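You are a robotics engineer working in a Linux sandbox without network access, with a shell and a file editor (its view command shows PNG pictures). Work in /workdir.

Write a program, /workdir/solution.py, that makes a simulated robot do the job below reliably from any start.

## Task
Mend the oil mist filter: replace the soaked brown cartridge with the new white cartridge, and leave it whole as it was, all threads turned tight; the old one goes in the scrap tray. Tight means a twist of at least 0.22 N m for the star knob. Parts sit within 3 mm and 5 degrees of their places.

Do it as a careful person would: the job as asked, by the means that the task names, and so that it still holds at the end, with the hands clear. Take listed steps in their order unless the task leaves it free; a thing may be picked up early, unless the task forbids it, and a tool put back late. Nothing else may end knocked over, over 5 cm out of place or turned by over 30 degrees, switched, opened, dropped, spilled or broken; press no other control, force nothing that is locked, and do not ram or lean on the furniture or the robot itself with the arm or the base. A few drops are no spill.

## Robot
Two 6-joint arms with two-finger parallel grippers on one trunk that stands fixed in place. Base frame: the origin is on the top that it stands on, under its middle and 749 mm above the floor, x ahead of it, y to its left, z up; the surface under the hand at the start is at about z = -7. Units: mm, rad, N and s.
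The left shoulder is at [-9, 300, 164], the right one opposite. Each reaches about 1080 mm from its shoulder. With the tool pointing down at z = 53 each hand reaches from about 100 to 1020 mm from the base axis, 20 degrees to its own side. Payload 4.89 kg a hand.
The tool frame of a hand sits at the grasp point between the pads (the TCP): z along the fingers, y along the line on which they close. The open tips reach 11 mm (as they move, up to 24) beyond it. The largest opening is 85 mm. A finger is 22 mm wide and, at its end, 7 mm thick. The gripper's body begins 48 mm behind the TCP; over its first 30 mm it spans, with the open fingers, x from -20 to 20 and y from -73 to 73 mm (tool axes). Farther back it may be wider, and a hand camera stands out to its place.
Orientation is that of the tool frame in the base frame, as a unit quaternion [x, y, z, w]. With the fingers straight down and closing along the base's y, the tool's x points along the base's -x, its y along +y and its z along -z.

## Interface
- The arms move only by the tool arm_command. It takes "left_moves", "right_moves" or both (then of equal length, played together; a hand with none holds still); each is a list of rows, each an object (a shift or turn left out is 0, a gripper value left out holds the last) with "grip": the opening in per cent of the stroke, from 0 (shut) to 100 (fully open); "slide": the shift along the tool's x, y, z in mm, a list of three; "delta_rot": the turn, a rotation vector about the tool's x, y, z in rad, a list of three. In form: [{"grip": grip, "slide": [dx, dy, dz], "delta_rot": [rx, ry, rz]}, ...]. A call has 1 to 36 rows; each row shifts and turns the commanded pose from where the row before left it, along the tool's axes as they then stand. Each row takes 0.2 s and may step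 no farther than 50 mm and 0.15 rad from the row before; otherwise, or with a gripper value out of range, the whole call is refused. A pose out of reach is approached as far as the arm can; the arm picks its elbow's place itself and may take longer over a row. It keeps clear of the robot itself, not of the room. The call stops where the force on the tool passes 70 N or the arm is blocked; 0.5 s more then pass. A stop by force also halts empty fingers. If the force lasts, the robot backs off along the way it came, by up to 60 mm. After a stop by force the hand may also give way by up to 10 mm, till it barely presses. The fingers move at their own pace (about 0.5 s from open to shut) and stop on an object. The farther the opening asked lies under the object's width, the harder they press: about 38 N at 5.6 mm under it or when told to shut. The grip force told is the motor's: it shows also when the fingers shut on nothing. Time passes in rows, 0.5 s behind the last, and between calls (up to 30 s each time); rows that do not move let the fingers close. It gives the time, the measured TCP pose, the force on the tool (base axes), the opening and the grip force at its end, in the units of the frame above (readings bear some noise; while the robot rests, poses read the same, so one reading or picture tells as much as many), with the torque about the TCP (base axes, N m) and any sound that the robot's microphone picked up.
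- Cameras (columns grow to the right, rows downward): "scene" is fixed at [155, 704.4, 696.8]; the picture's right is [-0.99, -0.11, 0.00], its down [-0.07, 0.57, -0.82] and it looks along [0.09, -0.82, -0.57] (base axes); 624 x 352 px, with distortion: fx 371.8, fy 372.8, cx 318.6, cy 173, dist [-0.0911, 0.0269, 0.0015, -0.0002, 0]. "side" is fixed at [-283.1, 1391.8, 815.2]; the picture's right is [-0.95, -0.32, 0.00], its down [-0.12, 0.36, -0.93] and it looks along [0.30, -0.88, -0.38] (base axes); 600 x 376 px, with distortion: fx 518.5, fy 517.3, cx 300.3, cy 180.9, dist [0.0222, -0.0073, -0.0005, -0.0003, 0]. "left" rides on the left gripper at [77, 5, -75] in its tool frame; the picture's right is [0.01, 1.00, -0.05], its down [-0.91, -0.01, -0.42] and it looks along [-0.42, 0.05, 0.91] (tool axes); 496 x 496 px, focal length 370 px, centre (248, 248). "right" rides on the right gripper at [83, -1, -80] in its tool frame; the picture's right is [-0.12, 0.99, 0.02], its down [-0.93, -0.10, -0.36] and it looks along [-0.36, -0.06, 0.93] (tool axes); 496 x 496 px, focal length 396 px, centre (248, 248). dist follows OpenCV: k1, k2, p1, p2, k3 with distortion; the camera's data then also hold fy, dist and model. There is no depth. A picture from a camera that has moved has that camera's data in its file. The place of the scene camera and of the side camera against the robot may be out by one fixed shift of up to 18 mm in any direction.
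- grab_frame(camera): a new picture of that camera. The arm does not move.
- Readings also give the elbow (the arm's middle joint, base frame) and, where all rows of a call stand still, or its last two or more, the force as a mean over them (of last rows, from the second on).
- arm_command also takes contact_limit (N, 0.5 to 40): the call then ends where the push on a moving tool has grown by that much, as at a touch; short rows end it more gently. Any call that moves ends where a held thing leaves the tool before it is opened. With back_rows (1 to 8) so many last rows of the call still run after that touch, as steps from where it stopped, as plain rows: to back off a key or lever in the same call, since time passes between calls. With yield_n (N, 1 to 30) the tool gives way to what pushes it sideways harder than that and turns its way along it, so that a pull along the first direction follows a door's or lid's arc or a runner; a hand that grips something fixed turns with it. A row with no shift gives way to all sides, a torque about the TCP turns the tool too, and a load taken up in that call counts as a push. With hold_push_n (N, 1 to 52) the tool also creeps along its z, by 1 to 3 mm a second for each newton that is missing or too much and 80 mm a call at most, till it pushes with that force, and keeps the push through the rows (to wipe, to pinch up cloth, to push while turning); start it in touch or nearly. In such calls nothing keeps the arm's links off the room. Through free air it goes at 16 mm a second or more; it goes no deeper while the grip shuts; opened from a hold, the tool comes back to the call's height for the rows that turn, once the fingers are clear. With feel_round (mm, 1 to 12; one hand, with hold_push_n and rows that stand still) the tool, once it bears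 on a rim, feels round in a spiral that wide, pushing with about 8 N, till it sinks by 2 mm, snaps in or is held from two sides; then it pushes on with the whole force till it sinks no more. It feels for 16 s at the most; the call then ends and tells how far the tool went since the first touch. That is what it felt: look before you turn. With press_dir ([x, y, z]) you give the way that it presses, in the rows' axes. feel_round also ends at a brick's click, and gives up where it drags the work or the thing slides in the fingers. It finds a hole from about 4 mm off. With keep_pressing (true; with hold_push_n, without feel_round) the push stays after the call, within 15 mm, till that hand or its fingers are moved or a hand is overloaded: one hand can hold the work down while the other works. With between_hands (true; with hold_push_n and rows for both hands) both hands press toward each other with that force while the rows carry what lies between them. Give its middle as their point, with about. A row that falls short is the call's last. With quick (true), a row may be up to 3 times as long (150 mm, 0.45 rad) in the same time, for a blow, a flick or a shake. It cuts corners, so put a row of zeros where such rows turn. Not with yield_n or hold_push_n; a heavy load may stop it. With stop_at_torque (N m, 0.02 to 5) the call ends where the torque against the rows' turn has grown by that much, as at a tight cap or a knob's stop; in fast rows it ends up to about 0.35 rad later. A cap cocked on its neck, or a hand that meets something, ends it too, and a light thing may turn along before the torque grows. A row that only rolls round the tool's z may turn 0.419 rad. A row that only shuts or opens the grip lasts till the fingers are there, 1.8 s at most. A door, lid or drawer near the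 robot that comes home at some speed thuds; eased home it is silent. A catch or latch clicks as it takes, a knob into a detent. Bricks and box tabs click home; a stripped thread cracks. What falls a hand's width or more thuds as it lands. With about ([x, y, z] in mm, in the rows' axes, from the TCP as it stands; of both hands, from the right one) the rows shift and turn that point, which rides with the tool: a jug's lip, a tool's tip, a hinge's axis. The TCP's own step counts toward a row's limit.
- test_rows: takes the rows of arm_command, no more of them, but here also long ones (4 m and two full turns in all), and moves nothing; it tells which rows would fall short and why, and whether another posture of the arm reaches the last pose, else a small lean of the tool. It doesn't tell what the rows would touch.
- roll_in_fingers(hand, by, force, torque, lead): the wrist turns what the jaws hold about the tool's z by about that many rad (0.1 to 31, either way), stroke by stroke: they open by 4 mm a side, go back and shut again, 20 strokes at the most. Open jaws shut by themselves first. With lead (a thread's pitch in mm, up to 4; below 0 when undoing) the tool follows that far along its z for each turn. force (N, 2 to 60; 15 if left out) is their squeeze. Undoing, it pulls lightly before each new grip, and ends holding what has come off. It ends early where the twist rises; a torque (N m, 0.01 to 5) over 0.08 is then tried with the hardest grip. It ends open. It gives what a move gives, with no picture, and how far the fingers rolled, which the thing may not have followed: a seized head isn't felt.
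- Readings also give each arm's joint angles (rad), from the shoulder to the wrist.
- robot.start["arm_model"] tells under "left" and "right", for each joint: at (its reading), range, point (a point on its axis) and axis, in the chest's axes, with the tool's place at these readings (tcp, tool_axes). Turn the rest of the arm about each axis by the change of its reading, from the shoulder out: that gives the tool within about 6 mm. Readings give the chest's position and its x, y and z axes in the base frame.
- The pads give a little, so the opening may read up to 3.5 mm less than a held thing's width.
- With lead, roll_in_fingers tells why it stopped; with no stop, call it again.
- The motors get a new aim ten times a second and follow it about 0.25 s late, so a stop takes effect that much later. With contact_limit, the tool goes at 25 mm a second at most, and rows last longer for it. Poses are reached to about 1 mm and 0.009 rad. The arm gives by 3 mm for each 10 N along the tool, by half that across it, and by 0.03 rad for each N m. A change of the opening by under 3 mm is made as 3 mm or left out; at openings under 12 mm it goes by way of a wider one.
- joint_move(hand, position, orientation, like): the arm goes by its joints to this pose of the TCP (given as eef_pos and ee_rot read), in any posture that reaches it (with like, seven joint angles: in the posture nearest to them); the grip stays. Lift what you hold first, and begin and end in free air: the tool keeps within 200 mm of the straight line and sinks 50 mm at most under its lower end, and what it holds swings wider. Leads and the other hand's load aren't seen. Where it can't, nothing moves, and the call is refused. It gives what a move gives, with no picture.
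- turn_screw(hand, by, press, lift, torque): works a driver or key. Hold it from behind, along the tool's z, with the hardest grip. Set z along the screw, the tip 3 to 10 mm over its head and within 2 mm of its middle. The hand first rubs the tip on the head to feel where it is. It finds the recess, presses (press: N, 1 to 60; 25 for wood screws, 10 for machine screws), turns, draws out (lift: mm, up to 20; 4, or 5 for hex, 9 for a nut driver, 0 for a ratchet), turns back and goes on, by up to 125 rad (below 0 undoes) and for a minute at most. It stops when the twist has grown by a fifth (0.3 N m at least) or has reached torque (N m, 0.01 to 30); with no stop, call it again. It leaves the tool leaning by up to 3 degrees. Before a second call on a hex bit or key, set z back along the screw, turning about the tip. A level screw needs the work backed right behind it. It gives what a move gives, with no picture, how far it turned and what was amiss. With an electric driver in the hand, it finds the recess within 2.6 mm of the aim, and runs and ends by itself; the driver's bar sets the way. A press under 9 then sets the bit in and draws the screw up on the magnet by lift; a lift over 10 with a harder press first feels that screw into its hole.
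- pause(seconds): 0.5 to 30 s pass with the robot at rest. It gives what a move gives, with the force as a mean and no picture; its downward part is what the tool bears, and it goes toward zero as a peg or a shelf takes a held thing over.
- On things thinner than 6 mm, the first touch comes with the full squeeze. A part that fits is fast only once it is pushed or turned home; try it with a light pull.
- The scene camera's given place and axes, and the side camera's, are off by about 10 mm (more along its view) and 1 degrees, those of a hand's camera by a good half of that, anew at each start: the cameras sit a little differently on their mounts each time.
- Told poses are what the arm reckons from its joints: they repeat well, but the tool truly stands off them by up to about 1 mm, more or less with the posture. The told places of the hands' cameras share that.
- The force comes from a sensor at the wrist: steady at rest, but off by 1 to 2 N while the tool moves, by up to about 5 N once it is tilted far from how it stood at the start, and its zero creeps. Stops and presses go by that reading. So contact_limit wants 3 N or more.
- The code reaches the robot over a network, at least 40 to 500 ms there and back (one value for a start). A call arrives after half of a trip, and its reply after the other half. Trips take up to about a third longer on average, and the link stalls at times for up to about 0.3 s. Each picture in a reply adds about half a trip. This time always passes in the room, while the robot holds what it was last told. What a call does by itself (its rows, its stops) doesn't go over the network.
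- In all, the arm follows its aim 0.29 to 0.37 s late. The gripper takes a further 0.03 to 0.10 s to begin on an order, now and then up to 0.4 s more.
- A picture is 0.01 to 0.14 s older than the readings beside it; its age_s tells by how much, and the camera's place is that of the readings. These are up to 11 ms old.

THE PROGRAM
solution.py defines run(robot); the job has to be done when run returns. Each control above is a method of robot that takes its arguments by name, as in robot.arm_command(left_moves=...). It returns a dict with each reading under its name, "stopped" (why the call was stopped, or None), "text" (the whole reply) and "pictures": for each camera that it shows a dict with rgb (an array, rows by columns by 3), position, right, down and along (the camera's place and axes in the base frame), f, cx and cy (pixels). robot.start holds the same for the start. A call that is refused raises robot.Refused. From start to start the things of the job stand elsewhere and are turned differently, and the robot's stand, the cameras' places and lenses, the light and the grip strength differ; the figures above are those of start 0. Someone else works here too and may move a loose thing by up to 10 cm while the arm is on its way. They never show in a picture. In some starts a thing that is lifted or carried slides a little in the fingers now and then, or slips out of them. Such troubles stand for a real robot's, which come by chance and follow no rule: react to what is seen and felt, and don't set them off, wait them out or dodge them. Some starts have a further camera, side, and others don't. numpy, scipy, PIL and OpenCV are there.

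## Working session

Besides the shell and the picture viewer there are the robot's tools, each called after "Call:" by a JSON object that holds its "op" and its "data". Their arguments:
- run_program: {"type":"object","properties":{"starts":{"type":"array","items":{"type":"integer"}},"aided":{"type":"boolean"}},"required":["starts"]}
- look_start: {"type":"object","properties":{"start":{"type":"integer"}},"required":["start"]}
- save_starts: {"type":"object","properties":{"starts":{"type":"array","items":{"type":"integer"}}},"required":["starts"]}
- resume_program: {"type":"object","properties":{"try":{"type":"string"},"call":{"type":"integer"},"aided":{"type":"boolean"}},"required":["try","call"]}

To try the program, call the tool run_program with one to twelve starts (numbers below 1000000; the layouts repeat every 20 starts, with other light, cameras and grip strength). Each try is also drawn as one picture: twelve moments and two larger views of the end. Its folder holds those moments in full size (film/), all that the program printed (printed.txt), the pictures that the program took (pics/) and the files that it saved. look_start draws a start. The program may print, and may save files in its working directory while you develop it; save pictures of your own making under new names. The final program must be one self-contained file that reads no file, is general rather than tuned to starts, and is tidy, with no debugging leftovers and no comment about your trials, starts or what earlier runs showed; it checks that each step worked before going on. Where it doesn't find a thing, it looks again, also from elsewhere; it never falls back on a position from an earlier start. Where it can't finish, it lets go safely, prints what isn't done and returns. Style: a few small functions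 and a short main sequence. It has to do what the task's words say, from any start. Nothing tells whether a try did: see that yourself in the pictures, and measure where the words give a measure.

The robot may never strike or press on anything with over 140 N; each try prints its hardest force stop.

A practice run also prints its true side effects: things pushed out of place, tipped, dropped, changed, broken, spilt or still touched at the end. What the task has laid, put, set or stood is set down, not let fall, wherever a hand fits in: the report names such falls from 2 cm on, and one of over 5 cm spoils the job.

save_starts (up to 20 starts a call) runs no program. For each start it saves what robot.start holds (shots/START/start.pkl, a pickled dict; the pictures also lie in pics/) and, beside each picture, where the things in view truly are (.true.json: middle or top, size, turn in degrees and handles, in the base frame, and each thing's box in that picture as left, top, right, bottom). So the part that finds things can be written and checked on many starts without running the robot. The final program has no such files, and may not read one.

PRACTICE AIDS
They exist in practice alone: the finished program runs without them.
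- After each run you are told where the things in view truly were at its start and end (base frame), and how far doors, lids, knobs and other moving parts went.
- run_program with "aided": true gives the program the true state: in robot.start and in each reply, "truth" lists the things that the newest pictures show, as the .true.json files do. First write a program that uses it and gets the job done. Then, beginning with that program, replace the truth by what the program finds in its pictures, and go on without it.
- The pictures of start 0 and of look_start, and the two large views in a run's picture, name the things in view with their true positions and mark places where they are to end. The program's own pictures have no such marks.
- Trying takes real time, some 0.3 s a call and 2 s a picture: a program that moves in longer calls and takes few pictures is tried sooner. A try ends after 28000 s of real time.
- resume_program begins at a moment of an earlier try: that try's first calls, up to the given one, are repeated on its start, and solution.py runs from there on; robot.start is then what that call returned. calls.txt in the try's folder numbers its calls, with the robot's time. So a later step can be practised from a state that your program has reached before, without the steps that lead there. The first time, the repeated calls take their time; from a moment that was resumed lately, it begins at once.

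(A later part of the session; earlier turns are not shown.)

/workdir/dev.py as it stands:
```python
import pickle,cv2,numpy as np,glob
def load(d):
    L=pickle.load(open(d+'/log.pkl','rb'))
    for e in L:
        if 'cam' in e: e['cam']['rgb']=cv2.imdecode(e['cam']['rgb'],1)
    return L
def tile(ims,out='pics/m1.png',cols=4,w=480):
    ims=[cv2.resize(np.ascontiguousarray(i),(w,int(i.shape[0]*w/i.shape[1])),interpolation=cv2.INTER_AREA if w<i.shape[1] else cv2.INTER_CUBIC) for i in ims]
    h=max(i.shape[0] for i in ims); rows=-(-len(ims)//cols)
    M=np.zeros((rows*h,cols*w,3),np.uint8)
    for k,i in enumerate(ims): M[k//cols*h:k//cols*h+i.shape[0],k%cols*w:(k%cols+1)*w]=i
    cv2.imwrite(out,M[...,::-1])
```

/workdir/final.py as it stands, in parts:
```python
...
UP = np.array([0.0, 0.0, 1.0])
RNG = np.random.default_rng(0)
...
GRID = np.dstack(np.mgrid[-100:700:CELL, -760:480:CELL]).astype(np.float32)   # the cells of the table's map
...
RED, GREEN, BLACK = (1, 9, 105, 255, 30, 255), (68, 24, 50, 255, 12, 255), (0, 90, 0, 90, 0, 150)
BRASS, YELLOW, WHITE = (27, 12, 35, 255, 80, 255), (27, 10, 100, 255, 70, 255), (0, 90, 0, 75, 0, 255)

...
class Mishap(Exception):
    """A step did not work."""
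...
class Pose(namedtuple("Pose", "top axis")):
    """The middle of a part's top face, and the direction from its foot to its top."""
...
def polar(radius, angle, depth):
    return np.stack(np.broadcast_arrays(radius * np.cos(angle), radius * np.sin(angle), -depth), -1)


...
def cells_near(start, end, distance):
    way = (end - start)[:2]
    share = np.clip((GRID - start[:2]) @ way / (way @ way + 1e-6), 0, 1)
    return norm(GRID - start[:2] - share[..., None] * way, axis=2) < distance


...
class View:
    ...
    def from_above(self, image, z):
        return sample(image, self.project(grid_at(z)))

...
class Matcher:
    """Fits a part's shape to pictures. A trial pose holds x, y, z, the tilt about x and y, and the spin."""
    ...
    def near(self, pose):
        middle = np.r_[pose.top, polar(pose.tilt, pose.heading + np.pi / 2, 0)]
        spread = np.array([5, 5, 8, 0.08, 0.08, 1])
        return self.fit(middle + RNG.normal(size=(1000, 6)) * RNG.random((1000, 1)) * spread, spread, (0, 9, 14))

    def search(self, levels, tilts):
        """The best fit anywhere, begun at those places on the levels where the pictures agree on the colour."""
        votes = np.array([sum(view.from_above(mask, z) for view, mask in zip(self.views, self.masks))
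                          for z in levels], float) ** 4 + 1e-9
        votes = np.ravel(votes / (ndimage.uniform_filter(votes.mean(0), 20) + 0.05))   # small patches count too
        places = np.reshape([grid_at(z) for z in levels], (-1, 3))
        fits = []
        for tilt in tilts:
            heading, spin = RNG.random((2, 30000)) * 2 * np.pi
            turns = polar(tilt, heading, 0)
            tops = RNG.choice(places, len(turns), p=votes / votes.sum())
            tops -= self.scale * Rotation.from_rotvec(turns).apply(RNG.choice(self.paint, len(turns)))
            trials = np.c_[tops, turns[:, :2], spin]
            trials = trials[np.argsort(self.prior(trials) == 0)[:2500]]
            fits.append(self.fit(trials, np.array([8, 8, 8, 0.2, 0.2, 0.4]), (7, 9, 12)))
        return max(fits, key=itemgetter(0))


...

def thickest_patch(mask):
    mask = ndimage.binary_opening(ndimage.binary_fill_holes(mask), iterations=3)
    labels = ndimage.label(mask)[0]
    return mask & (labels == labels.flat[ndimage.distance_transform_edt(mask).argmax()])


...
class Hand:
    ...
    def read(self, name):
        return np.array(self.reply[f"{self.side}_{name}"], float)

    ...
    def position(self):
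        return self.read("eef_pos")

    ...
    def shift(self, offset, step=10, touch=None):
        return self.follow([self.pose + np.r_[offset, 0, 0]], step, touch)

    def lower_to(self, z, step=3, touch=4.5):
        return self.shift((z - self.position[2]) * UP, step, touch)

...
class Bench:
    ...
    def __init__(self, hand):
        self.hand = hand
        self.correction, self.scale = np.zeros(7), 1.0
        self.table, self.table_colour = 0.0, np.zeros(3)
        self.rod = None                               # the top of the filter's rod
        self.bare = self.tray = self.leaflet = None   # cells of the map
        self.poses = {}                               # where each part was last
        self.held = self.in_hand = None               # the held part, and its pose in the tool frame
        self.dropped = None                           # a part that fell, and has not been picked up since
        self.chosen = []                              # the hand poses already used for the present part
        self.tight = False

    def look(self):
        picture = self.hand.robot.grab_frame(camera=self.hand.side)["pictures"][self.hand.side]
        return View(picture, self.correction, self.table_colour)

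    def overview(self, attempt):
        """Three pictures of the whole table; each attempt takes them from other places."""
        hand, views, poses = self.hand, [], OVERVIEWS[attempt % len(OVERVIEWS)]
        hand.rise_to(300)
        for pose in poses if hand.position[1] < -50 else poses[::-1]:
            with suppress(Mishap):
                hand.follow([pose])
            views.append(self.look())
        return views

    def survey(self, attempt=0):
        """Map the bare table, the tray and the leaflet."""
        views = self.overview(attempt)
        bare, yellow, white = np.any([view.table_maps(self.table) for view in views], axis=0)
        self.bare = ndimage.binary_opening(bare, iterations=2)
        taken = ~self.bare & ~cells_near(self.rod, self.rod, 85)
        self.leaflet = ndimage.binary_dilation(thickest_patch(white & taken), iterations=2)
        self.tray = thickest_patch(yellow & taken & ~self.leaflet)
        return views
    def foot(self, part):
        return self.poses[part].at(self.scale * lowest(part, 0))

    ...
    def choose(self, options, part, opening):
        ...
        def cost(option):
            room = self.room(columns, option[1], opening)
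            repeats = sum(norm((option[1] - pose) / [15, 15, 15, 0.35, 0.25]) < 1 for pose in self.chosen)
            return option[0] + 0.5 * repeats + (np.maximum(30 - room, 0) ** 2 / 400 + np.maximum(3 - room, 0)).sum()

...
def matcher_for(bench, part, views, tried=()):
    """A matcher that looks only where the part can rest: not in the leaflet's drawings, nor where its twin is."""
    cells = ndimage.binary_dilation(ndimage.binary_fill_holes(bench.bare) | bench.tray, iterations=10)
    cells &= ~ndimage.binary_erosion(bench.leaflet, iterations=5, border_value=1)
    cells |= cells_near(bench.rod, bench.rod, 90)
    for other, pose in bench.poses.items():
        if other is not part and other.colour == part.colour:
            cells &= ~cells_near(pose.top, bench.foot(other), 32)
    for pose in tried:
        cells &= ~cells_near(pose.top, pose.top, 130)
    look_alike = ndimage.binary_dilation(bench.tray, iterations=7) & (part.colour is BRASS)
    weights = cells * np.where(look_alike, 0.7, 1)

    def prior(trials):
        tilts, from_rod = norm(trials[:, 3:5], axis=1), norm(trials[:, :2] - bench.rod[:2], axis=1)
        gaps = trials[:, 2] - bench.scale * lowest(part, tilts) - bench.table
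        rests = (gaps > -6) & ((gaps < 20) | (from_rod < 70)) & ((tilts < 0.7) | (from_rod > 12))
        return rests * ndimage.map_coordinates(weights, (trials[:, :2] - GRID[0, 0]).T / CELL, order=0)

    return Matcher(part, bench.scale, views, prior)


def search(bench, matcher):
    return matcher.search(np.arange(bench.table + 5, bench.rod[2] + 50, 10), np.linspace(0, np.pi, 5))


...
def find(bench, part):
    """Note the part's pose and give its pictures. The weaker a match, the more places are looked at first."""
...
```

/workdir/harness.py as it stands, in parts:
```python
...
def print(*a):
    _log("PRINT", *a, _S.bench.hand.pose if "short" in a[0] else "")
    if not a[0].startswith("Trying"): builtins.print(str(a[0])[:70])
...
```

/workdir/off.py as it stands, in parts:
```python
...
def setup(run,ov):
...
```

```bash
cd /workdir && sed -n 640,960p final.py; cat harness.py drop.py sm.sh lg.sh off.py
```

```text
    """Note the part's pose and give its pictures. The weaker a match, the more places are looked at first."""
    matches = [(0, None, None)]
    for count, guess in enumerate(guesses(bench, part)):
        with suppress(Mishap):
            matches.append(examine(bench, part, guess))
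        score, pose, views = max(matches, key=itemgetter(0))
        if score > max(0.55 - 0.05 * count, 0.33):
            bench.poses[part] = pose
            return views
    raise Mishap(f"the {part.name} is nowhere to be seen")


def find_tray(bench):
    """The tray's outline: its middle, size and angle."""
    for attempt in range(1, 4):
        if bench.tray.sum() * CELL ** 2 > 10000:
            return cv2.minAreaRect(GRID[bench.tray])
        bench.survey(attempt)
    raise Mishap("the scrap tray is nowhere to be seen")


# ------------------------------------------------------------------------------------ handling

def finger_reach(opening):
    """How far the fingertips reach past the TCP."""
    return np.interp(opening, [0, 22, 38, 52, 70, 85], [23.7, 23.5, 22, 19.5, 15.5, 11])


def grip_pose(part, pose, scale, yaw, lean):
    """The hand's pose for a grip as deep on the part as the fingertips have room for."""
    width, depth = np.multiply(part.fallen_hold if pose.fallen else part.hold, scale)
    floor = pose.top[2] - (scale * lowest(part, pose.tilt) - 2 if pose.fallen else scale * part.tips)
    position = pose.at(depth) - pose.fallen * (finger_reach(width) - 14) * orientation(yaw, lean)[:, 2]
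    return raised(np.r_[position, yaw, lean], floor + finger_reach(width) * np.cos(lean) + 11 * abs(np.sin(lean)))


def grip_options(bench, part):
    """Ways to grip. The fingers close across any tilt, so that leaning the hand can take it out."""
    pose, options = bench.poses[part], []
    ahead = bench.hand.bearing(pose.top)
    plumb = np.sin(pose.tilt) < 0.07
    yaws = ahead + np.linspace(-2.4, 2.4, 17) if plumb else pose.heading + np.pi * np.arange(-2, 3)
    for yaw in yaws[abs(yaws - ahead) < 3.3]:
        aligned = np.arctan2(0 if plumb else -pose.axis @ polar(1, yaw, 0), pose.axis[2])
        if pose.fallen:
            leans = {lean: 0.5 * abs(lean) + 4 * max(0, abs(wrap(lean - aligned) + 0.2) - 0.8)
                     for lean in np.linspace(-1.1, 0.8, 20)}
        else:
            leans = {} if bench.on_rod(part) else {0: 3, -0.4: 3.5, -0.8: 4}
            leans[aligned + part.lean] = 0
        options += [(cost + 0.2 * abs(yaw - ahead), grip_pose(part, pose, bench.scale, yaw, lean))
                    for lean, cost in leans.items()]
    return options


def confirm(bench, part, views):
    """A last look from just above the part, which checks and refines its pose."""
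    view = bench.look()
    score, pose = Matcher(part, bench.scale, [view]).near(bench.poses[part])
    if score < 0.25 or norm(pose.top - bench.poses[part].top) > 7:
        raise Mishap("it is no longer where it was")
    bench.poses[part] = Matcher(part, bench.scale, views + [view]).near(pose)[1]


def grasp(bench, part, views):
    hand, pose = bench.hand, bench.poses[part]
    width = bench.scale * (part.fallen_hold if pose.fallen else part.hold)[0]
    goal = bench.choose(grip_options(bench, part), part, min(85, width + 22))
    bench.travel(raised(goal, max(goal[2] + 30, pose.top[2] + 40, bench.foot(part)[2] + 60)))
    if not pose.fallen:
        confirm(bench, part, views)
        pose = bench.poses[part]
        goal = grip_pose(part, pose, bench.scale, *goal[3:])
    hand.grip(width + 22)
    hand.centre_over(goal)
    if hand.lower_to(goal[2], step=4) and hand.position[2] > goal[2] + 5:
        raise Mishap("the fingers met something on the way down")
    hand.centre_over(goal)
    hand.grip(0)
    if abs(hand.read("width") - width) > 6:
        raise Mishap("the fingers missed it")
    axis = pose.axis if pose.tilt > 0.07 else UP
    bench.held, bench.dropped = part, None
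    bench.in_hand = Pose((pose.top - hand.position) @ hand.aim * [1, 0, 1], axis @ hand.aim * [1, 0, 1])


def lift(bench):
    """Lift the held part clear of what it stands on, unscrewing it if it is the knob on its rod."""
    height = 12
    if bench.on_rod(bench.held):
        height += max(0, bench.rod[2] - bench.foot(bench.held)[2])
        if bench.held is KNOB:
            bench.tight = False
            unscrew(bench.hand)
    if bench.hand.shift(height * UP, step=5, touch=25):
        raise Mishap("it does not lift freely")


def upright_lean(bench):
    """The lean of the hand at which the held part is upright."""
    return np.arctan2(-bench.in_hand.axis[0], -bench.in_hand.axis[2])


def placing_pose(bench, spot):
    """The hand's pose that rests the held part on the spot, as upright as the hand can turn it."""
    part, top, upright, options = bench.held, bench.in_hand.top, upright_lean(bench), []
    for lean in [upright] if -0.8 < upright < 0.4 else np.linspace(0, np.clip(upright, -1.3, 1.3), 14):
        for turn in np.linspace(-2.4, 2.4, 17):
            yaw = bench.hand.bearing(spot) + turn
            position = spot + bench.scale * lowest(part, lean - upright) * UP - orientation(yaw, lean) @ top
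            options.append((0.1 * (abs(turn) + abs(yaw - bench.hand.yaw)) + 8 * abs(lean - upright),
                            np.r_[position, yaw, lean]))
    return bench.choose(options, part, min(85, bench.hand.read("width") + 22))


def release(bench):
    hand = bench.hand
    if bench.held is not None:
        bench.poses[bench.held] = Pose(hand.position + hand.aim @ bench.in_hand.top, hand.aim @ bench.in_hand.axis)
        bench.held = None
    hand.grip(hand.read("width") + 22)
    hand.rise_to(hand.position[2] + 65)
    hand.grip(85)


def set_down(bench, spot):
    goal = placing_pose(bench, spot)
    bench.travel(raised(goal, goal[2] + 50))
    if not bench.hand.lower_to(goal[2] - 15, step=2) or bench.hand.position[2] > goal[2] + SLIDE:
        raise Mishap("it did not come to rest at the expected height")
    release(bench)


def park(bench):
    """Stand the held part on bare table, near by and with room round it."""
    room = ndimage.distance_transform_edt(bench.heights(bench.held) == 0) * CELL
    reach = norm(GRID - bench.hand.base[:2], axis=2)
    cost = norm(GRID - bench.hand.position[:2], axis=2) + 6 * np.maximum(0, 85 - room)
    cost += 1000 * ((room < 50) | (abs(reach - 475) > 205) | (abs(GRID[..., 0] - 290) > 160))
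    cost += 300 * (leaflet_heights(bench.leaflet) > 5)
    set_down(bench, at_height(GRID.reshape(-1, 2)[cost.argmin()], bench.table))


def discard(bench):
    set_down(bench, at_height(find_tray(bench)[0], bench.table + 4))


def thread_on_rod(bench):
    """Lower the held part over the rod, feeling for the way in wherever it catches."""
    hand = bench.hand
    foot = bench.seat(bench.held) - bench.scale * lowest(bench.held, 0) * UP
    goal = placing_pose(bench, foot)
    bench.travel(raised(goal, goal[2] + bench.rod[2] - foot[2] + SLIDE))
    hand.centre_over(goal)
    for _ in range(1 if bench.held is KNOB else 3):
        hand.lower_to(goal[2] - 8, step=2.5)
        if hand.position[2] > goal[2] + 2:
            hand.play([STILL] * 3, hold_push_n=8, feel_round=6, press_dir=(-UP @ hand.aim).tolist())
        if hand.position[2] < goal[2] + 3:
            break
    if hand.position[2] > goal[2] + SLIDE:
        raise Mishap("it does not go down the rod")


def mount(bench):
    thread_on_rod(bench)
    release(bench)


# -------------------------------------------------------------------------------------- thread

def regrip(hand, wrist):
    """Take a new hold of the knob at this wrist angle; gives the upward force on the open hand."""
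    hand.grip(hand.read("width") + 18)
    hand.roll_to(wrist)
    unloaded = hand.read("ft_force")[2]
    hand.grip(0)
    return unloaded


def thread_holds(hand, unloaded):
    """Pull lightly at the knob, and ease off again if the thread holds it."""
    hand.shift(3.5 * UP, step=1.5)
    holds = hand.read("ft_force")[2] < unloaded - 3
    if holds:
        hand.shift(-2.5 * UP)
    return holds


def unscrew(hand):
    for _ in range(16):
        unloaded = regrip(hand, STROKE)
        hand.roll_to(-STROKE)
        if not thread_holds(hand, unloaded):
            return
    raise Mishap("it does not come off its thread")


def start_thread(hand, unloaded):
    for _ in range(3):
        hand.roll_to(-STROKE)
        hand.shift(-2 * UP)
        hand.roll_to(STROKE, step=0.2, stop_at_torque=0.15)
        if thread_holds(hand, unloaded):
            return
        hand.shift(-10 * UP, step=1, touch=4)
    raise Mishap("it does not take the thread")


def tighten(hand):
    """Turn the seated knob on in small steps; tells whether the mean twist got high enough."""
    regrip(hand, 0)
    twists = []
    for wrist in np.arange(0.05, 2, 0.05):
        hand.roll_to(wrist)
        twists.append(hand.read("wrist_torque")[2])
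        if sum(twists[-4:]) / 4 > TIGHT:
            return True
    return False


def screw_on(bench):
    hand = bench.hand
    unloaded = hand.read("ft_force")[2]
    thread_on_rod(bench)
    start_thread(hand, unloaded)
    bench.held, bench.poses[KNOB] = None, Pose(bench.seat(KNOB), UP)
    for _ in range(16):
        regrip(hand, -STROKE)
        hand.shift(-PITCH * STROKE / np.pi * UP)
        bench.tight = hand.roll_to(STROKE, step=0.2, stop_at_torque=0.15) and tighten(hand)
        if bench.tight:
            break
    release(bench)


# ----------------------------------------------------------------------------------------- job

def swing_aside(hand):
    hand.follow([np.array([520, 480, 450, 0.6, 0])])
    hand.follow(np.array([[230, 870, 450, 1.5, 0], [-190, 830, 450, 2.4, 0]]), touch=12)


def is_in_tray(bench, part):
    middle = (bench.poses[part].top + bench.foot(part)) / 2
    inside = cv2.pointPolygonTest(cv2.boxPoints(find_tray(bench)), tuple(middle[:2]), True)
    return inside > 20 and middle[2] < bench.table + 12 + bench.scale * lowest(part, 0) / 2


def is_parked(bench, part):
    foot = bench.foot(part)
    return (bench.poses[part].tilt < 0.1 and foot[2] < bench.table + 7 and norm((foot - bench.rod)[:2]) > 100
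            and not is_in_tray(bench, part))


def is_seated(bench, part):
    error = bench.poses[part].top - bench.seat(part)
    return norm(error[:2]) < 2.5 and -5 < error[2] < 2.5 and bench.poses[part].tilt < 0.06


def is_screwed_down(bench, part):
    return bench.tight and norm(bench.foot(part) - bench.poses[HOOD].top) < 4


def free_hand(bench):
    """After a mishap: stand what is still held on the table, open the fingers and draw back."""
    hand, part = bench.hand, bench.held
    if part is not None:
        with suppress(Mishap):
            hand.play([STILL] * 3)
            if hand.holds and not hand.follow(bench.route(hand.pose)[:1], step=5, touch=25):
                return park(bench)
        with suppress(Mishap):
            if hand.holds:
                hand.lower_to(bench.table + 25)
        if not hand.holds:
            below = at_height(hand.position, bench.table + bench.scale * lowest(part, 0))
            bench.poses[part] = Pose(bench.seat(part) if norm((below - bench.rod)[:2]) < 25 else below, UP)
            bench.held, bench.dropped = None, part
    release(bench)


def bring(bench, part, place, is_done):
    """Move a part until it is seen where it belongs. One that can't be gripped properly is first parked."""
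    bench.chosen = []
    for _ in range(12):
        views = find(bench, part)
        if is_done(bench, part) and bench.dropped is not part:
            return
        try:
            grasp(bench, part, views)
            lift(bench)
            awkward = bench.poses[part].fallen or abs(upright_lean(bench) - part.lean) > 0.15
            (park if awkward else place)(bench)
        except Mishap as mishap:
            print(f"Trying the {part.name} again: {mishap}")
            free_hand(bench)
        bench.survey()
    raise Mishap(f"the {part.name} does not get to its place")


STEPS = (("take off the knob", KNOB, park, is_parked),
         ("take off the hood", HOOD, park, is_parked),
         ("take off the retainer", RETAINER, park, is_parked),
         ("put the old cartridge in the tray", OLD, discard, is_in_tray),
         ("fit the new cartridge", NEW, mount, is_seated),
         ("refit the retainer", RETAINER, mount, is_seated),
         ("refit the hood", HOOD, mount, is_seated),
         ("screw the knob tight", KNOB, screw_on, is_screwed_down),
         ("see that the old cartridge is still in the tray", OLD, discard, is_in_tray))


def run(robot):
    bench, to_do = Bench(Hand(robot, "right")), list(STEPS)
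    try:
        swing_aside(Hand(robot, "left"))
        calibrate(bench)
        find(bench, NEW)
        while to_do:
            bring(bench, *to_do[0][1:])
            to_do.pop(0)


# ================================================================ development harness
import pickle, time, traceback, builtins
np.set_printoptions(suppress=True, precision=1, linewidth=250)
_N = {"star knob": "star knob", "hood": "filter hood", "retainer": "brass retainer", "old cartridge": "soaked brown cartridge", "new cartridge": "white cartridge"}
class _S: T = {}; calls = 0; t = 0; pics = []; bench = None; finds = []; stats = []
def _log(*a):
    with open("log.txt", "a") as f: builtins.print("%4d %4.0f" % (_S.calls, _S.t), *a, file=f)
def print(*a):
    _log("PRINT", *a, _S.bench.hand.pose if "short" in a[0] else "")
    if not a[0].startswith("Trying"): builtins.print(str(a[0])[:70])
class _Robot:
    def __init__(s, r): s.r = r; s.start = r.start; s.Refused = r.Refused; s.note(r.start)
    def note(s, o):
        for t in o.get("truth", []) or []: _S.T[t["name"]] = t
        _S.t = o.get("t", _S.t)
    def __getattr__(s, n):
        def call(**k):
            o = getattr(s.r, n)(**k); _S.calls += 1; s.note(o)
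            if n == "grab_frame":
                c = dict(o["pictures"][k["camera"]]); c["rgb"] = cv2.imencode(".png", c["rgb"])[1]
                _S.pics.append(dict(cam=c, T=dict(_S.T), call=_S.calls)); o["pictures"][k["camera"]]["id"] = len(_S.pics) - 1
            elif n == "test_rows":
                if "every row" not in o["text"]: _log("    test", o["text"][:150].replace("\n", " "))
            else:
                ex = [l[:100] for l in o["text"].split("\n") if not l.startswith(("left", "right", "chest", "t:", "head", "stops so"))]
                if ex: _log("    ", n, o["right_eef_pos"], "w", o["right_width"], "F", o["right_ft_force"], "Tz", o["right_wrist_torque"][2], ex)
            return o
        return call
def _true(part, pose, scale):
    t = _S.T.get(_N[part.name])
    return "err %s tilt %s" % (pose.at(scale * lowest(part, 0) / 2) - t["centre"], t["tilt"]) if t else ""
def _wrap(owner, name, after):
    f = owner[name] if isinstance(owner, dict) else getattr(owner, name)
    def g(*a, **k):
        r = f(*a, **k); after(r, *a, **k); return r
    owner.__setitem__(name, g) if isinstance(owner, dict) else setattr(owner, name, g)
_G = globals()
_wrap(View, "__init__", lambda r, v, p, c, tc: setattr(v, "id", p.get("id")))
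_wrap(Bench, "__init__", lambda r, b, h: setattr(_S, "bench", b))
for _n in ("near", "search"):
    _wrap(Matcher, _n, lambda r, m, *a, _n=_n: _log("  ", _n, m.part.name, [v.id for v in m.views], "%.2f" % r[0], r[1].top, "tilt %.1f" % np.degrees(r[1].tilt), _true(m.part, r[1], m.scale)))
_wrap(_G, "find", lambda r, b, p: _log("FOUND", p.name, b.poses[p].top, "seat", b.poses[p].top - b.seat(p), "tilt %.1f" % np.degrees(b.poses[p].tilt), _true(p, b.poses[p], b.scale)))
_wrap(Bench, "choose", lambda r, b, o, p, w: len(o) != 27 and _log("  choose", p.name, r[:3], "yaw %.2f lean %.2f" % tuple(r[3:]), "room", b.room(b.columns(p), r, w)[[0,1,5,8,11]].round()))
_wrap(_G, "calibrate", lambda r, b: _log("CAL", b.correction[:3], np.degrees(b.correction[3:6]), "zoom %.3f s %.3f table %.1f" % (b.correction[6], b.scale, b.table), b.rod,
      "true s %.3f table %s" % ((_S.T["filter hood"]["foot_top_z"][1] - _S.T["white cartridge"]["foot_top_z"][0]) / 170, _S.T["white cartridge"]["foot_top_z"][0]) if _S.T else ""))
_wrap(_G, "grasp", lambda r, b, p, v: _log("PICKED", p.name, "w", b.hand.read("width"), b.in_hand.top, b.hand.read("ft_force")))
_wrap(_G, "thread_holds", lambda r, h, u: _log("    thread", r, h.position, h.read("ft_force")))
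_wrap(_G, "tighten", lambda r, h: _log("TIGHT", r, h.read("wrist_torque")))
_wrap(_G, "thread_on_rod", lambda r, b: _log("ONROD", b.held.name, b.hand.position + b.hand.aim @ b.in_hand.top - b.seat(b.held), _true(b.held, Pose(b.hand.position + b.hand.aim @ b.in_hand.top, b.hand.aim @ b.in_hand.axis), b.scale)))
_run = run
def run(robot):
    t0 = time.process_time()
    try: _run(_Robot(robot))
    except Exception: print("CRASH"); _log(traceback.format_exc())
    b = _S.bench; _log("END cpu %.0f pics %d" % (time.process_time() - t0, len(_S.pics)))
    pickle.dump(dict(pics=_S.pics, correction=b.correction, scale=b.scale, table=b.table, rod=b.rod, tc=b.table_colour), open("log.pkl", "wb"))

# ---------------------------------------------------------------- forced drops (development only)
class _D: at = None; rng = None; done = set(); P = 0.5
def _plan(r, b, p, v):
    if _D.rng is None: _D.rng = np.random.default_rng(int(abs(b.rod[0] * 1000)) + _SEED)
    key = (p.name, b.on_rod(p)); _D.at = None
    if key not in _D.done and not b.poses[p].fallen:
        _D.done.add(key)
        if _D.rng.random() < _D.P: _D.at = ("wait", _D.rng.uniform(0.5, 11))
def _arm(r, b):
    if _D.at: _D.at = ("t", _S.t + _D.at[1])
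_wrap(_G, "grasp", _plan); _wrap(_G, "lift", _arm)
_play = Hand.play
def _dplay(self, rows, **guard):
    b = _S.bench
    if _D.at and _D.at[0] == "t" and b.held is not None and "hold_push_n" not in guard and "slide" in rows[0]:
        k = int((_D.at[1] - _S.t) / 0.2)
        if k < len(rows):
            k = max(k, 0); _D.at = None
            rows = [dict(r) for r in rows[:k + 3]] + [STILL]; rows[k]["grip"] = float(min(100, (self.read("width") + 12) / 0.85))
            _play(self, rows, **guard); _play(self, [STILL] * 4)
            self.yaw, self.lean, self.aim = self.measured_angles(); at = self.position
            self.reply = self.robot.pause(seconds=8); self.least_width = 0
            for cam in ("scene", "side"):
                with suppress(Exception): self.robot.grab_frame(camera=cam)
            t = _S.T[_N[b.held.name]]
            _log("DROP", b.held.name, "from", at.round(), "rests", t["centre"], "tilt", t["tilt"])
            raise Mishap("drop")
    return _play(self, rows, **guard)
Hand.play = _dplay
#!/bin/bash
# sm.sh RUNPREFIX : one-line events
for d in runs/$1_*; do echo "== ${d#runs/} $(grep END $d/log.txt | sed 's/  */ /g')"; grep "DROP\|PRINT\|Error" $d/log.txt | grep -v "again: drop\|is mended" | sed -e 's/  */ /g' -e 's/\.0//g' -e 's/\[ /[/g' -e 's/PRINT //' -e 's/stopped in row [0-9]* (right hand): //' -e 's/Trying the //' -e 's/; the commanded.*//' | cut -c1-${2:-100}; done
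#!/bin/bash
# lg.sh run from to [grep -v pattern]
awk -v a=$2 -v b=$3 '$1>=a && $1<=b' runs/$1/log.txt | grep -v "${4:-XXXX}" | sed -e 's/arm_command//' -e "s/stopped in row//" -e 's/(right hand)//' -e 's/the force on the tool changed by as much.*/TOUCH/' -e 's/  */ /g' -e 's/\[ /[/g' | cut -c1-170
import pickle,cv2,numpy as np,time
import final as F
np.set_printoptions(suppress=True,precision=1,linewidth=200)
class H: base=np.array([60,-420,0.])
def setup(run,ov):
    D=pickle.load(open('runs/%s/log.pkl'%run,'rb'))
    b=F.Bench(H); b.correction,b.scale,b.table,b.rod=D['correction'],D['scale'],D['table'],D['rod']
    def V(i):
        c=dict(D['pics'][i]['cam']); c['rgb']=cv2.imdecode(c['rgb'],1); return F.View(c,b.correction,b.table_colour)
    m=np.vstack([v.from_above(v.rgb,0)[(abs(F.GRID-[240,0])<[140,320]).all(2)] for v in map(V,(0,1,2))])
    b.table_colour=np.median(m[m.any(1)],axis=0)
    b.overview=lambda a:[V(i) for i in ov]; b.survey()
    return D,b,V
```

```bash
cd /workdir && sed -n 955,970p final.py; ls runs | awk -F_ '{print $1}' | sort | uniq -c | tr '\n' ' '; cat pv.py; cat exp4.py; nproc; free -g | head -2
```

```text
        swing_aside(Hand(robot, "left"))
        calibrate(bench)
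        find(bench, NEW)
        while to_do:
            bring(bench, *to_do[0][1:])
            to_do.pop(0)
        print("The filter is mended and the old cartridge is in the tray.")
    except (Mishap, robot.Refused) as trouble:
        print(f"Stopped: {trouble}. Not done: {'; '.join(step[0] for step in to_do)}.")
        with suppress(Mishap, robot.Refused):
            free_hand(bench)
      1 002       1 003       1 004       1 005       1 006       3 007      12 009       1 010      12 011       1 012       1 013       1 014       1 015       2 016       6 017      10 018       1 019       1 020       1 021      10 022       5 023 import sys,pickle,cv2,numpy as np
from dev import tile
D=pickle.load(open('runs/%s/log.pkl'%sys.argv[1],'rb')); ids=[int(a) for a in sys.argv[2:]]
ims=[cv2.putText(cv2.imdecode(D['pics'][i]['cam']['rgb'],1),str(i),(5,30),0,1,(255,255,255),2) for i in ids]
tile(ims,cols=min(len(ims),5),w=360 if len(ims)>3 else 496)

def _run(robot):
    bench = Bench(Hand(robot, "right")); hand = bench.hand; res = {"A": [], "B": []}
    try:
        swing_aside(Hand(robot, "left")); calibrate(bench); find(bench, NEW)
        bring(bench, *STEPS[0][1:]); bring(bench, *STEPS[1][1:])
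        for k in range(16):
            kind = "BA"[k % 2]
            bench.dropped = None; bring(bench, *STEPS[1][1:]); views = find(bench, HOOD)
            part = HOOD if kind == "A" else HOOD._replace(hold=(75, 43), lean=-0.6, tips=80)
            bench.poses[part] = bench.poses.pop(HOOD)
            try:
                grasp(bench, part, views); p = hand.pose; w = hand.read("width")
                hand.shift(65 * UP)
                for _ in range(3):
                    hand.shift(np.array([0, 25., 10])); hand.shift(np.array([0, -25., -10]))
                hand.lower_to(p[2] - 10, step=2); res[kind].append("%.0f" % (hand.position[2] - p[2])); _log("WIDTH", kind, w, hand.read("width")); release(bench)
            except Mishap as m:
                res[kind].append("OUT" if "slipped" in str(m) else "x"); free_hand(bench)
            bench.poses[HOOD] = bench.poses.pop(part)
    except Mishap as m: print(str(m))
    builtins.print(" | ".join(k + " " + " ".join(v) for k, v in res.items()))
2
               total        used        free      shared  buff/cache   available
Mem:               3           0           3           0           0           3
```

View /workdir/start0/pics/000_scene.png

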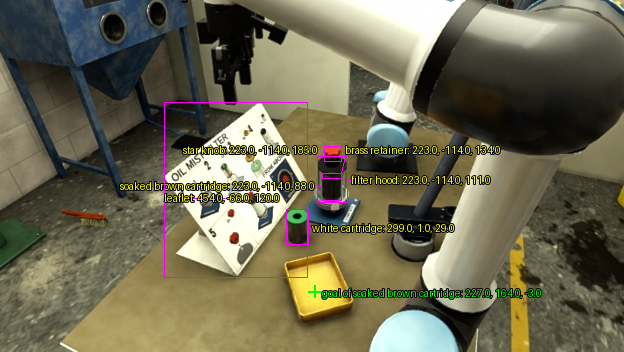

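```bash
cd /workdir && cat dev.py | head -40; cat > c1.py <<'E'
import sys,pickle,cv2,numpy as np
import final as F
from off import setup
from scipy import ndimage
from dev import tile
def surveys(D):
    P=np.array([p['cam']['position'] for p in D['pics']]); ref=P[:3][np.argsort(P[:3,1])]; out=[]; i=3
    while i<len(P)-2:
        o=np.argsort(P[i:i+3,1])
        if np.abs(P[i:i+3][o]-ref).max()<5: out.append([i+k for k in o]); i+=3
        else: i+=1
    return out
if __name__=='__main__':
  ims=[]
  for run,k in [a.split(':') for a in sys.argv[1:]]:
    D,b,V=setup(run,(0,1,2)); S=surveys(D); print(run,len(S),S[0],S[int(k)])
    L=lambda ids:np.array([(lambda v:v.from_above(np.log(v.rgb+8.),b.table))(V(i)) for i in ids])
    A,B=L(S[0]),L(S[int(k)])
    seen=(A.min(-1)>2)&(B.min(-1)>2)
    d=B-A; print([np.median(x[s],axis=0).round(3)*100 for x,s in zip(d,seen)])
    d=np.array([x-np.median(x[s],axis=0) for x,s in zip(d,seen)])
    m=(np.linalg.norm(d,axis=-1)*seen).max(0)
    f=lambda x:np.ascontiguousarray(cv2.resize(x[::-1,::-1].astype(np.uint8),None,fx=2,fy=2,interpolation=0))
    ims+=[f(np.clip(np.exp(B[1])-8,0,255)),f(np.dstack([np.clip(m*400,0,255)]*2+[seen.any(0)*80]))]
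  cv2.imwrite('pics/m1.png',np.vstack([np.hstack(ims[i:i+2]) for i in range(0,len(ims),2)])[...,::-1])
E
python c1.py 022_23:-1 022_15:-1 022_18:-1 022_14:3
```

```text
import pickle,cv2,numpy as np,glob
def load(d):
    L=pickle.load(open(d+'/log.pkl','rb'))
    for e in L:
        if 'cam' in e: e['cam']['rgb']=cv2.imdecode(e['cam']['rgb'],1)
    return L
def tile(ims,out='pics/m1.png',cols=4,w=480):
    ims=[cv2.resize(np.ascontiguousarray(i),(w,int(i.shape[0]*w/i.shape[1])),interpolation=cv2.INTER_AREA if w<i.shape[1] else cv2.INTER_CUBIC) for i in ims]
    h=max(i.shape[0] for i in ims); rows=-(-len(ims)//cols)
    M=np.zeros((rows*h,cols*w,3),np.uint8)
    for k,i in enumerate(ims): M[k//cols*h:k//cols*h+i.shape[0],k%cols*w:(k%cols+1)*w]=i
    cv2.imwrite(out,M[...,::-1])Traceback (most recent call last):
  File "/workdir/c1.py", line 16, in <module>
    D,b,V=setup(run,(0,1,2)); S=surveys(D); print(run,len(S),S[0],S[int(k)])
          ~~~~~^^^^^^^^^^^^^
  File "/workdir/off.py", line 6, in setup
    D=pickle.load(open('runs/%s/log.pkl'%run,'rb'))
                  ~~~~^^^^^^^^^^^^^^^^^^^^^^^^^^^^
FileNotFoundError: [Errno 2] No such file or directory: 'runs/022_23/log.pkl'
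```

View /workdir/pics/m1.png

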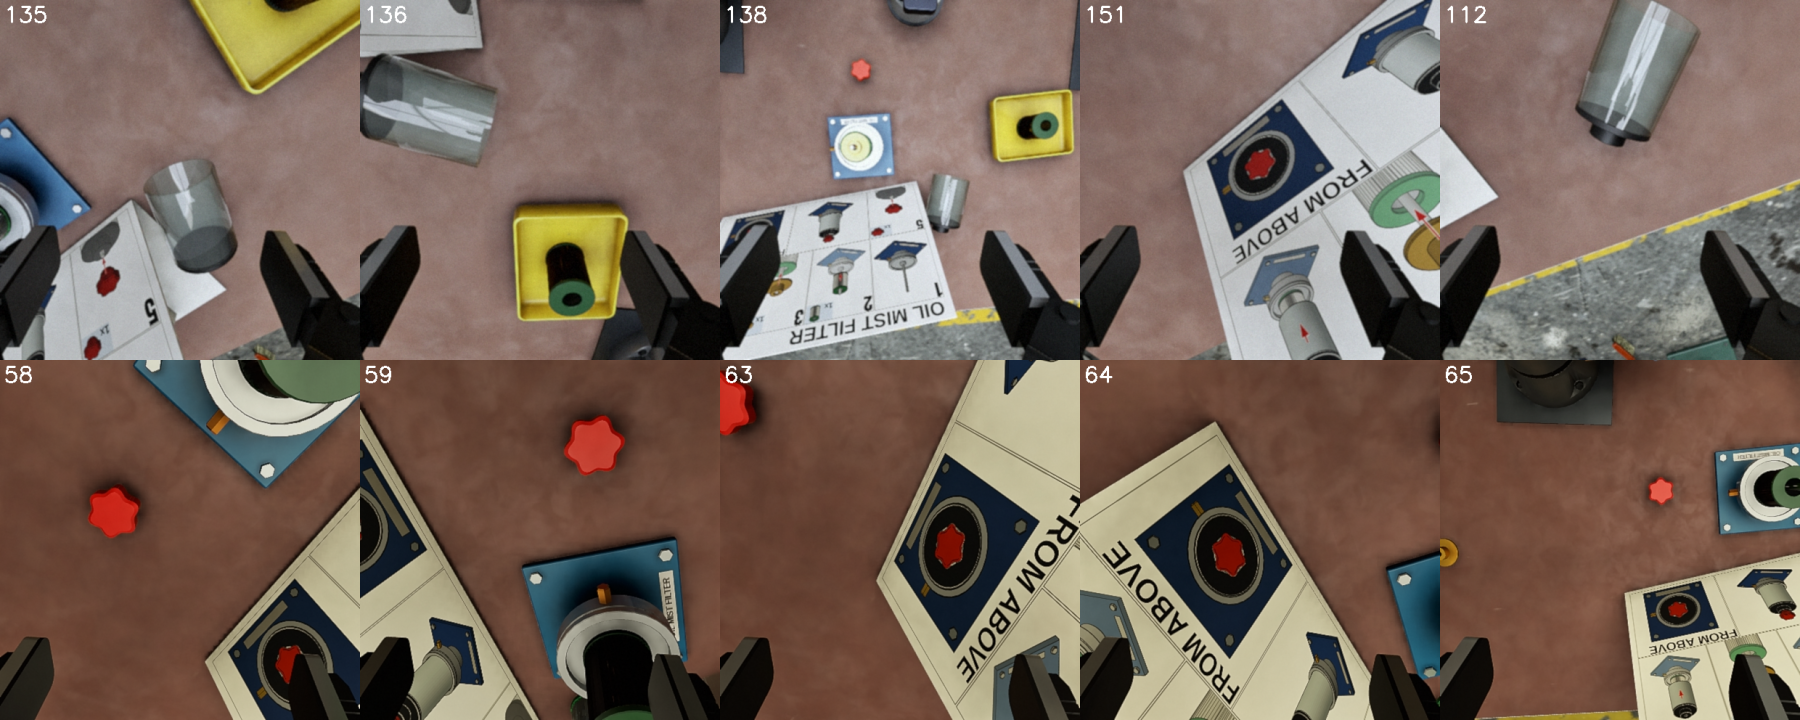

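```bash
cd /workdir && ls runs | grep "^02[23]" | tr '\n' ' '; du -sh runs; df -h . | tail -1
```

```text
022_start10 022_start11 022_start14 022_start15 022_start16 022_start18 022_start2 022_start23 022_start8 022_start9 023_start10 023_start13 023_start15 023_start5 023_start6 3.3G	runs
/dev/vda        252G  4.9G   77G   7% /
```

```bash
cd /workdir && python c1.py 022_start23:-1 022_start15:-1 022_start18:-1 022_start14:3
```

```text
022_start23 26 [np.int64(12), np.int64(13), np.int64(14)] [np.int64(158), np.int64(159), np.int64(160)]
[array([-2.2, -2.3, -2.3], dtype=float32), array([3.5, 3.6, 3.8], dtype=float32), array([-13.2, -13.5, -13.7], dtype=float32)]
022_start15 28 [np.int64(12), np.int64(13), np.int64(14)] [np.int64(229), np.int64(228), np.int64(227)]
[array([7.8, 7.9, 8. ], dtype=float32), array([5.3, 5.3, 5.4], dtype=float32), array([-6.3, -6.5, -6.4], dtype=float32)]
022_start18 26 [np.int64(14), np.int64(13), np.int64(12)] [np.int64(214), np.int64(213), np.int64(212)]
[array([0.8, 0.8, 0.8], dtype=float32), array([-10.2, -10.2, -10.2], dtype=float32), array([-6.1, -6.2, -6.1], dtype=float32)]
022_start14 14 [np.int64(12), np.int64(13), np.int64(14)] [np.int64(40), np.int64(39), np.int64(38)]
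[array([-7.4, -7.4, -7.5], dtype=float32), array([-3.2, -3.2, -3.2], dtype=float32), array([-9.3, -9.3, -9.3], dtype=float32)]
```

View /workdir/pics/m1.png

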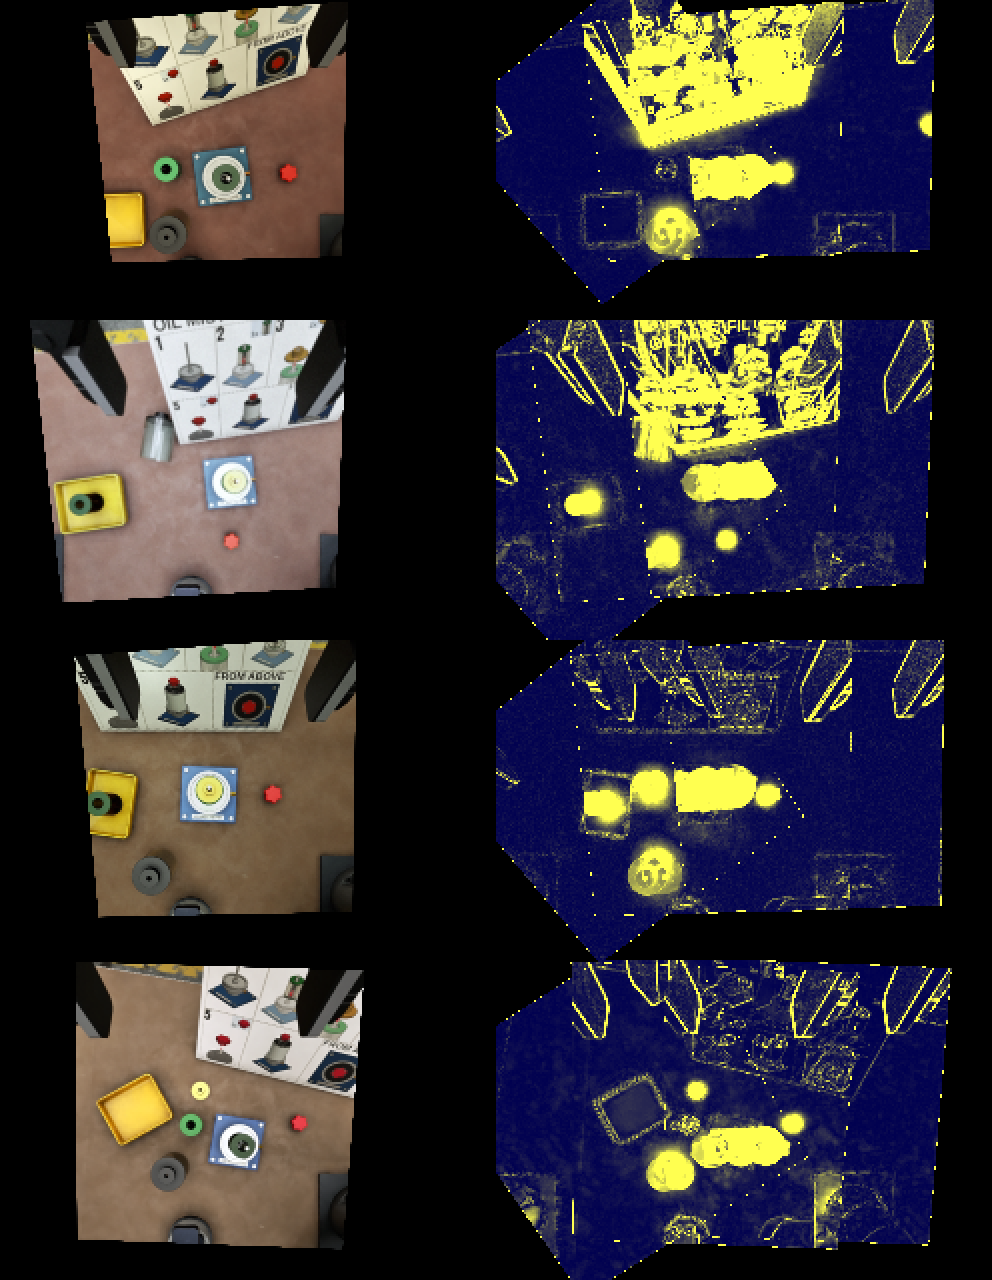

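```bash
cd /workdir && cp final.py final_v3.py && python - <<'E'
s=open('final.py').read()
def rep(a,b):
    global s
    assert s.count(a)==1,(s.count(a),a)
    s=s.replace(a,b)
rep("(0, 90, 0, 75, 0, 255)","(0, 90, 0, 95, 0, 255)")
rep("""            trials = trials[np.argsort(self.prior(trials) == 0)[:2500]]
""","""            trials = trials[np.argsort(-self.prior(trials) ** 4 / RNG.exponential(size=len(trials)))[:2500]]
""")
rep('''def thickest_patch(mask):
''','''def unchanged_cells(earlier, later, z):
    """The cells of the table that look the same in two sets of pictures taken from the same places."""
    seen = changed = np.zeros(GRID.shape[:2], bool)
    for pair in zip(earlier, later):
        before, after = (view.from_above(view.rgb, z) for view in pair)
        both = before.any(2) & after.any(2)
        ratio = np.log((after + 8) / (before + 8))
        seen = seen | both
        changed = changed | ndimage.binary_opening(both & (norm(ratio - np.median(ratio[both]), axis=2) > 0.3))
    return seen & ~ndimage.binary_dilation(changed, iterations=5)


def thickest_patch(mask):
''')
rep('''        self.bare = self.tray = self.leaflet = None   # cells of the map
''','''        self.first_views = None                       # the table before anything was moved
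        self.bare = self.tray = self.leaflet = self.unchanged = np.zeros(GRID.shape[:2], bool)
''')
rep('''            views.append(self.look())
        return views

    def survey(self, attempt=0):
        """Map the bare table, the tray and the leaflet."""
        views = self.overview(attempt)
''','''            views.append(self.look())
        return sorted(views, key=lambda view: view.position[1])

    def survey(self, attempt=0):
        """Map the bare table, the tray, the leaflet and what has not changed."""
        views = self.overview(attempt)
        if self.first_views is None:
            self.first_views = views
        elif attempt == 0:
            self.unchanged = unchanged_cells(self.first_views, views, self.table)
''')
rep('''    """A matcher that looks only where the part can rest: not in the leaflet's drawings, nor where its twin is."""
    cells = ndimage.binary_dilation(ndimage.binary_fill_holes(bench.bare) | bench.tray, iterations=10)
    cells &= ~ndimage.binary_erosion(bench.leaflet, iterations=5, border_value=1)
    cells |= cells_near(bench.rod, bench.rod, 90)
    for other, pose in bench.poses.items():
        if other is not part and other.colour == part.colour:
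            cells &= ~cells_near(pose.top, bench.foot(other), 32)
    for pose in tried:
        cells &= ~cells_near(pose.top, pose.top, 130)
    look_alike = ndimage.binary_dilation(bench.tray, iterations=7) & (part.colour is BRASS)
    weights = cells * np.where(look_alike, 0.7, 1)
''','''    """A matcher that looks only where the part can rest, and doubts the leaflet and what has always been there."""
    weights = 1.0 * ndimage.binary_dilation(ndimage.binary_fill_holes(bench.bare) | bench.tray, iterations=14)
    weights[bench.unchanged] *= 0.5
    weights[ndimage.binary_erosion(bench.leaflet, iterations=5, border_value=1)] *= 0.5
    weights[cells_near(bench.rod, bench.rod, 50)] = 1
    if part in bench.poses and not bench.poses[part].fallen:
        weights[cells_near(bench.poses[part].top, bench.foot(part), 15)] = 1
    for other, pose in bench.poses.items():
        if other is not part and other.colour == part.colour:
            weights[cells_near(pose.top, bench.foot(other), 32)] = 0
    for pose in tried:
        weights[cells_near(pose.top, pose.top, 130)] = 0
''')
rep("(gaps > -6) & ((gaps < 20)","(gaps > -5) & ((gaps < 20)")
rep('''def find_tray(bench):
''','''def locate(bench, part):
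    """Find a part until it is twice in the same place, since one that has moved may still be rolling."""
    for _ in range(5):
        last = bench.poses[part]
        views = find(bench, part)
        if norm(bench.poses[part].top - last.top) < 5:
            break
    return views


def find_tray(bench):
''')
rep('''        views = find(bench, part)
        if is_done''','''        views = locate(bench, part)
        if is_done''')
rep('''    if hand.lower_to(goal[2], step=4) and hand.position[2] > goal[2] + 5:
        raise Mishap("the fingers met something on the way down")
''','''    if hand.lower_to(goal[2], step=4):
        if hand.position[2] > goal[2] + max(5, width / 8):
            raise Mishap("the fingers met something on the way down")
        hand.shift(UP)
''')
rep("return option[0] + 0.5 * repeats +","return option[0] + 0.8 * repeats +")
open('final.py','w').write(s)
E
cat > c2.py <<'E'
import sys,numpy as np,final as F,time
from off import setup
from c1 import surveys
N={"KNOB":"star knob","HOOD":"filter hood","RETAINER":"brass retainer","OLD":"soaked brown cartridge","NEW":"white cartridge"}
for a in sys.argv[1:]:
    run,k,p=a.split(':'); D,b,V=setup(run,(0,1,2)); S=surveys(D); b.first_views=[V(i) for i in S[0]]
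    b.overview=lambda a:[V(i) for i in S[int(k)]]; vs=b.survey(); T=D['pics'][max(S[int(k)])]['T'][N[p]]
    print(a,'true',T['centre'],T['tilt']); tried=[]
    for _ in range(3):
        s,pose=F.search(b,F.matcher_for(b,getattr(F,p),vs,tried)); tried.append(pose); print('   %.2f'%s,pose.top,'tilt %.0f'%np.degrees(pose.tilt))
E
python c2.py 022_start23:-1:RETAINER 022_start23:6:RETAINER 022_start15:-1:HOOD 022_start18:-1:HOOD; python slides.py 0 | tail -30
```

```text
022_start23:-1:RETAINER true [386.0, -613.0, 6.0] 0
   0.51 [426.2 -43.7  12.7] tilt 109
   0.42 [ 481.2 -212.4   12.6] tilt 108
   0.34 [414.8 109.4  16. ] tilt 98
022_start23:6:RETAINER true [386.0, -613.0, 6.0] 0
   0.39 [126.4 124.4  32.3] tilt 74
   0.32 [631.6 238.   32.3] tilt 55
   0.26 [ 385.5 -609.1   17.3] tilt 4
022_start15:-1:HOOD true [398.0, 75.0, 32.0] 90
   0.26 [392.2 -17.9  26.4] tilt 101
   0.23 [245.9 267.4  46.9] tilt 100
   0.22 [ 447.3 -293.1   28.3] tilt 142
022_start18:-1:HOOD true [136.0, 75.0, 55.0] 0
   0.49 [136.   74.9 115. ] tilt 2
   0.18 [12.5 12.1 -8.9] tilt 178
   0.17 [304.2 -33.2  -6.6] tilt 176
016_start13 hood OUT@13s; retainer 4; artridge OUT@5s
017_start12 retainer OUT@3s
017_start3 retainer OUT@6s
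017_start5 hood OUT@14s; artridge 13; hood OUT@7s
018_start4 retainer OUT@1s
018_start6 hood OUT@4s
022_start10 hood 6; hood 16
022_start15 hood 22; retainer OUT@2s; hood OUT@3s; hood OUT@4s
022_start2 artridge 6; artridge 26
```

```bash
cd /workdir && grep -h DROP runs/*/log.txt | awk '{print $4,$NF}' | sort | uniq -c | awk '{printf "%s:%s x%s; ",$2,$3,$1}'; cat > c3.py <<'E'
import sys,numpy as np,final as F,time,cv2
from off import setup
from c1 import surveys
from dev import tile
D,b,V=setup('022_start15',(0,1,2)); S=surveys(D); b.first_views=[V(i) for i in S[0]]
b.overview=lambda a:[V(i) for i in S[-1]]; vs=b.survey()
ims=[]
for views in (vs,[V(135),V(136)]):
    m=F.matcher_for(b,F.HOOD,views); 
    for mm in (m,F.Matcher(F.HOOD,b.scale,views)):
        s,p=mm.near(F.Pose(np.array([454,66,32.]),np.array([.99,-.14,0]))); print(s,p, m.prior(np.r_[p.top,F.polar(p.tilt,p.heading+np.pi/2,0)][None]))
    print('search',F.search(b,m))
    for v,k in zip(views[-2:],m.masks[-2:]):
        im=v.rgb.copy(); im[k>0]=im[k>0]//2+np.uint8([0,120,0]); ims.append(im)
tile(ims,cols=4,w=400)
E
python c3.py
```

```text
hood:0 x1; hood:1 x1; hood:2 x1; hood:22 x1; hood:9 x1; hood:90 x4; new:0 x5; new:90 x2; old:0 x9; old:90 x2; old:99 x1; retainer:0 x15; retainer:17 x1; star:0 x9; star:180 x3; 0.3332069791185601 Pose(top=array([452.7,  66.4,  29.7]), axis=array([ 1. , -0.2,  0. ])) [1.]
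0.33832686316065136 Pose(top=array([453.3,  66.5,  27.9]), axis=array([ 1. , -0.2,  0. ])) [0.]
search (np.float64(0.22668824706216004), Pose(top=array([245.9, 267.3,  47.6]), axis=array([-0.3,  0.9, -0.2])))
0.527386129327528 Pose(top=array([451.9,  65.3,  29.3]), axis=array([ 1. , -0.2, -0. ])) [1.]
0.5284796644840858 Pose(top=array([452. ,  65.6,  29.3]), axis=array([ 1. , -0.2, -0. ])) [1.]
search (np.float64(0.5299183937401428), Pose(top=array([451.8,  65.2,  29.5]), axis=array([ 1. , -0.2, -0. ])))
```

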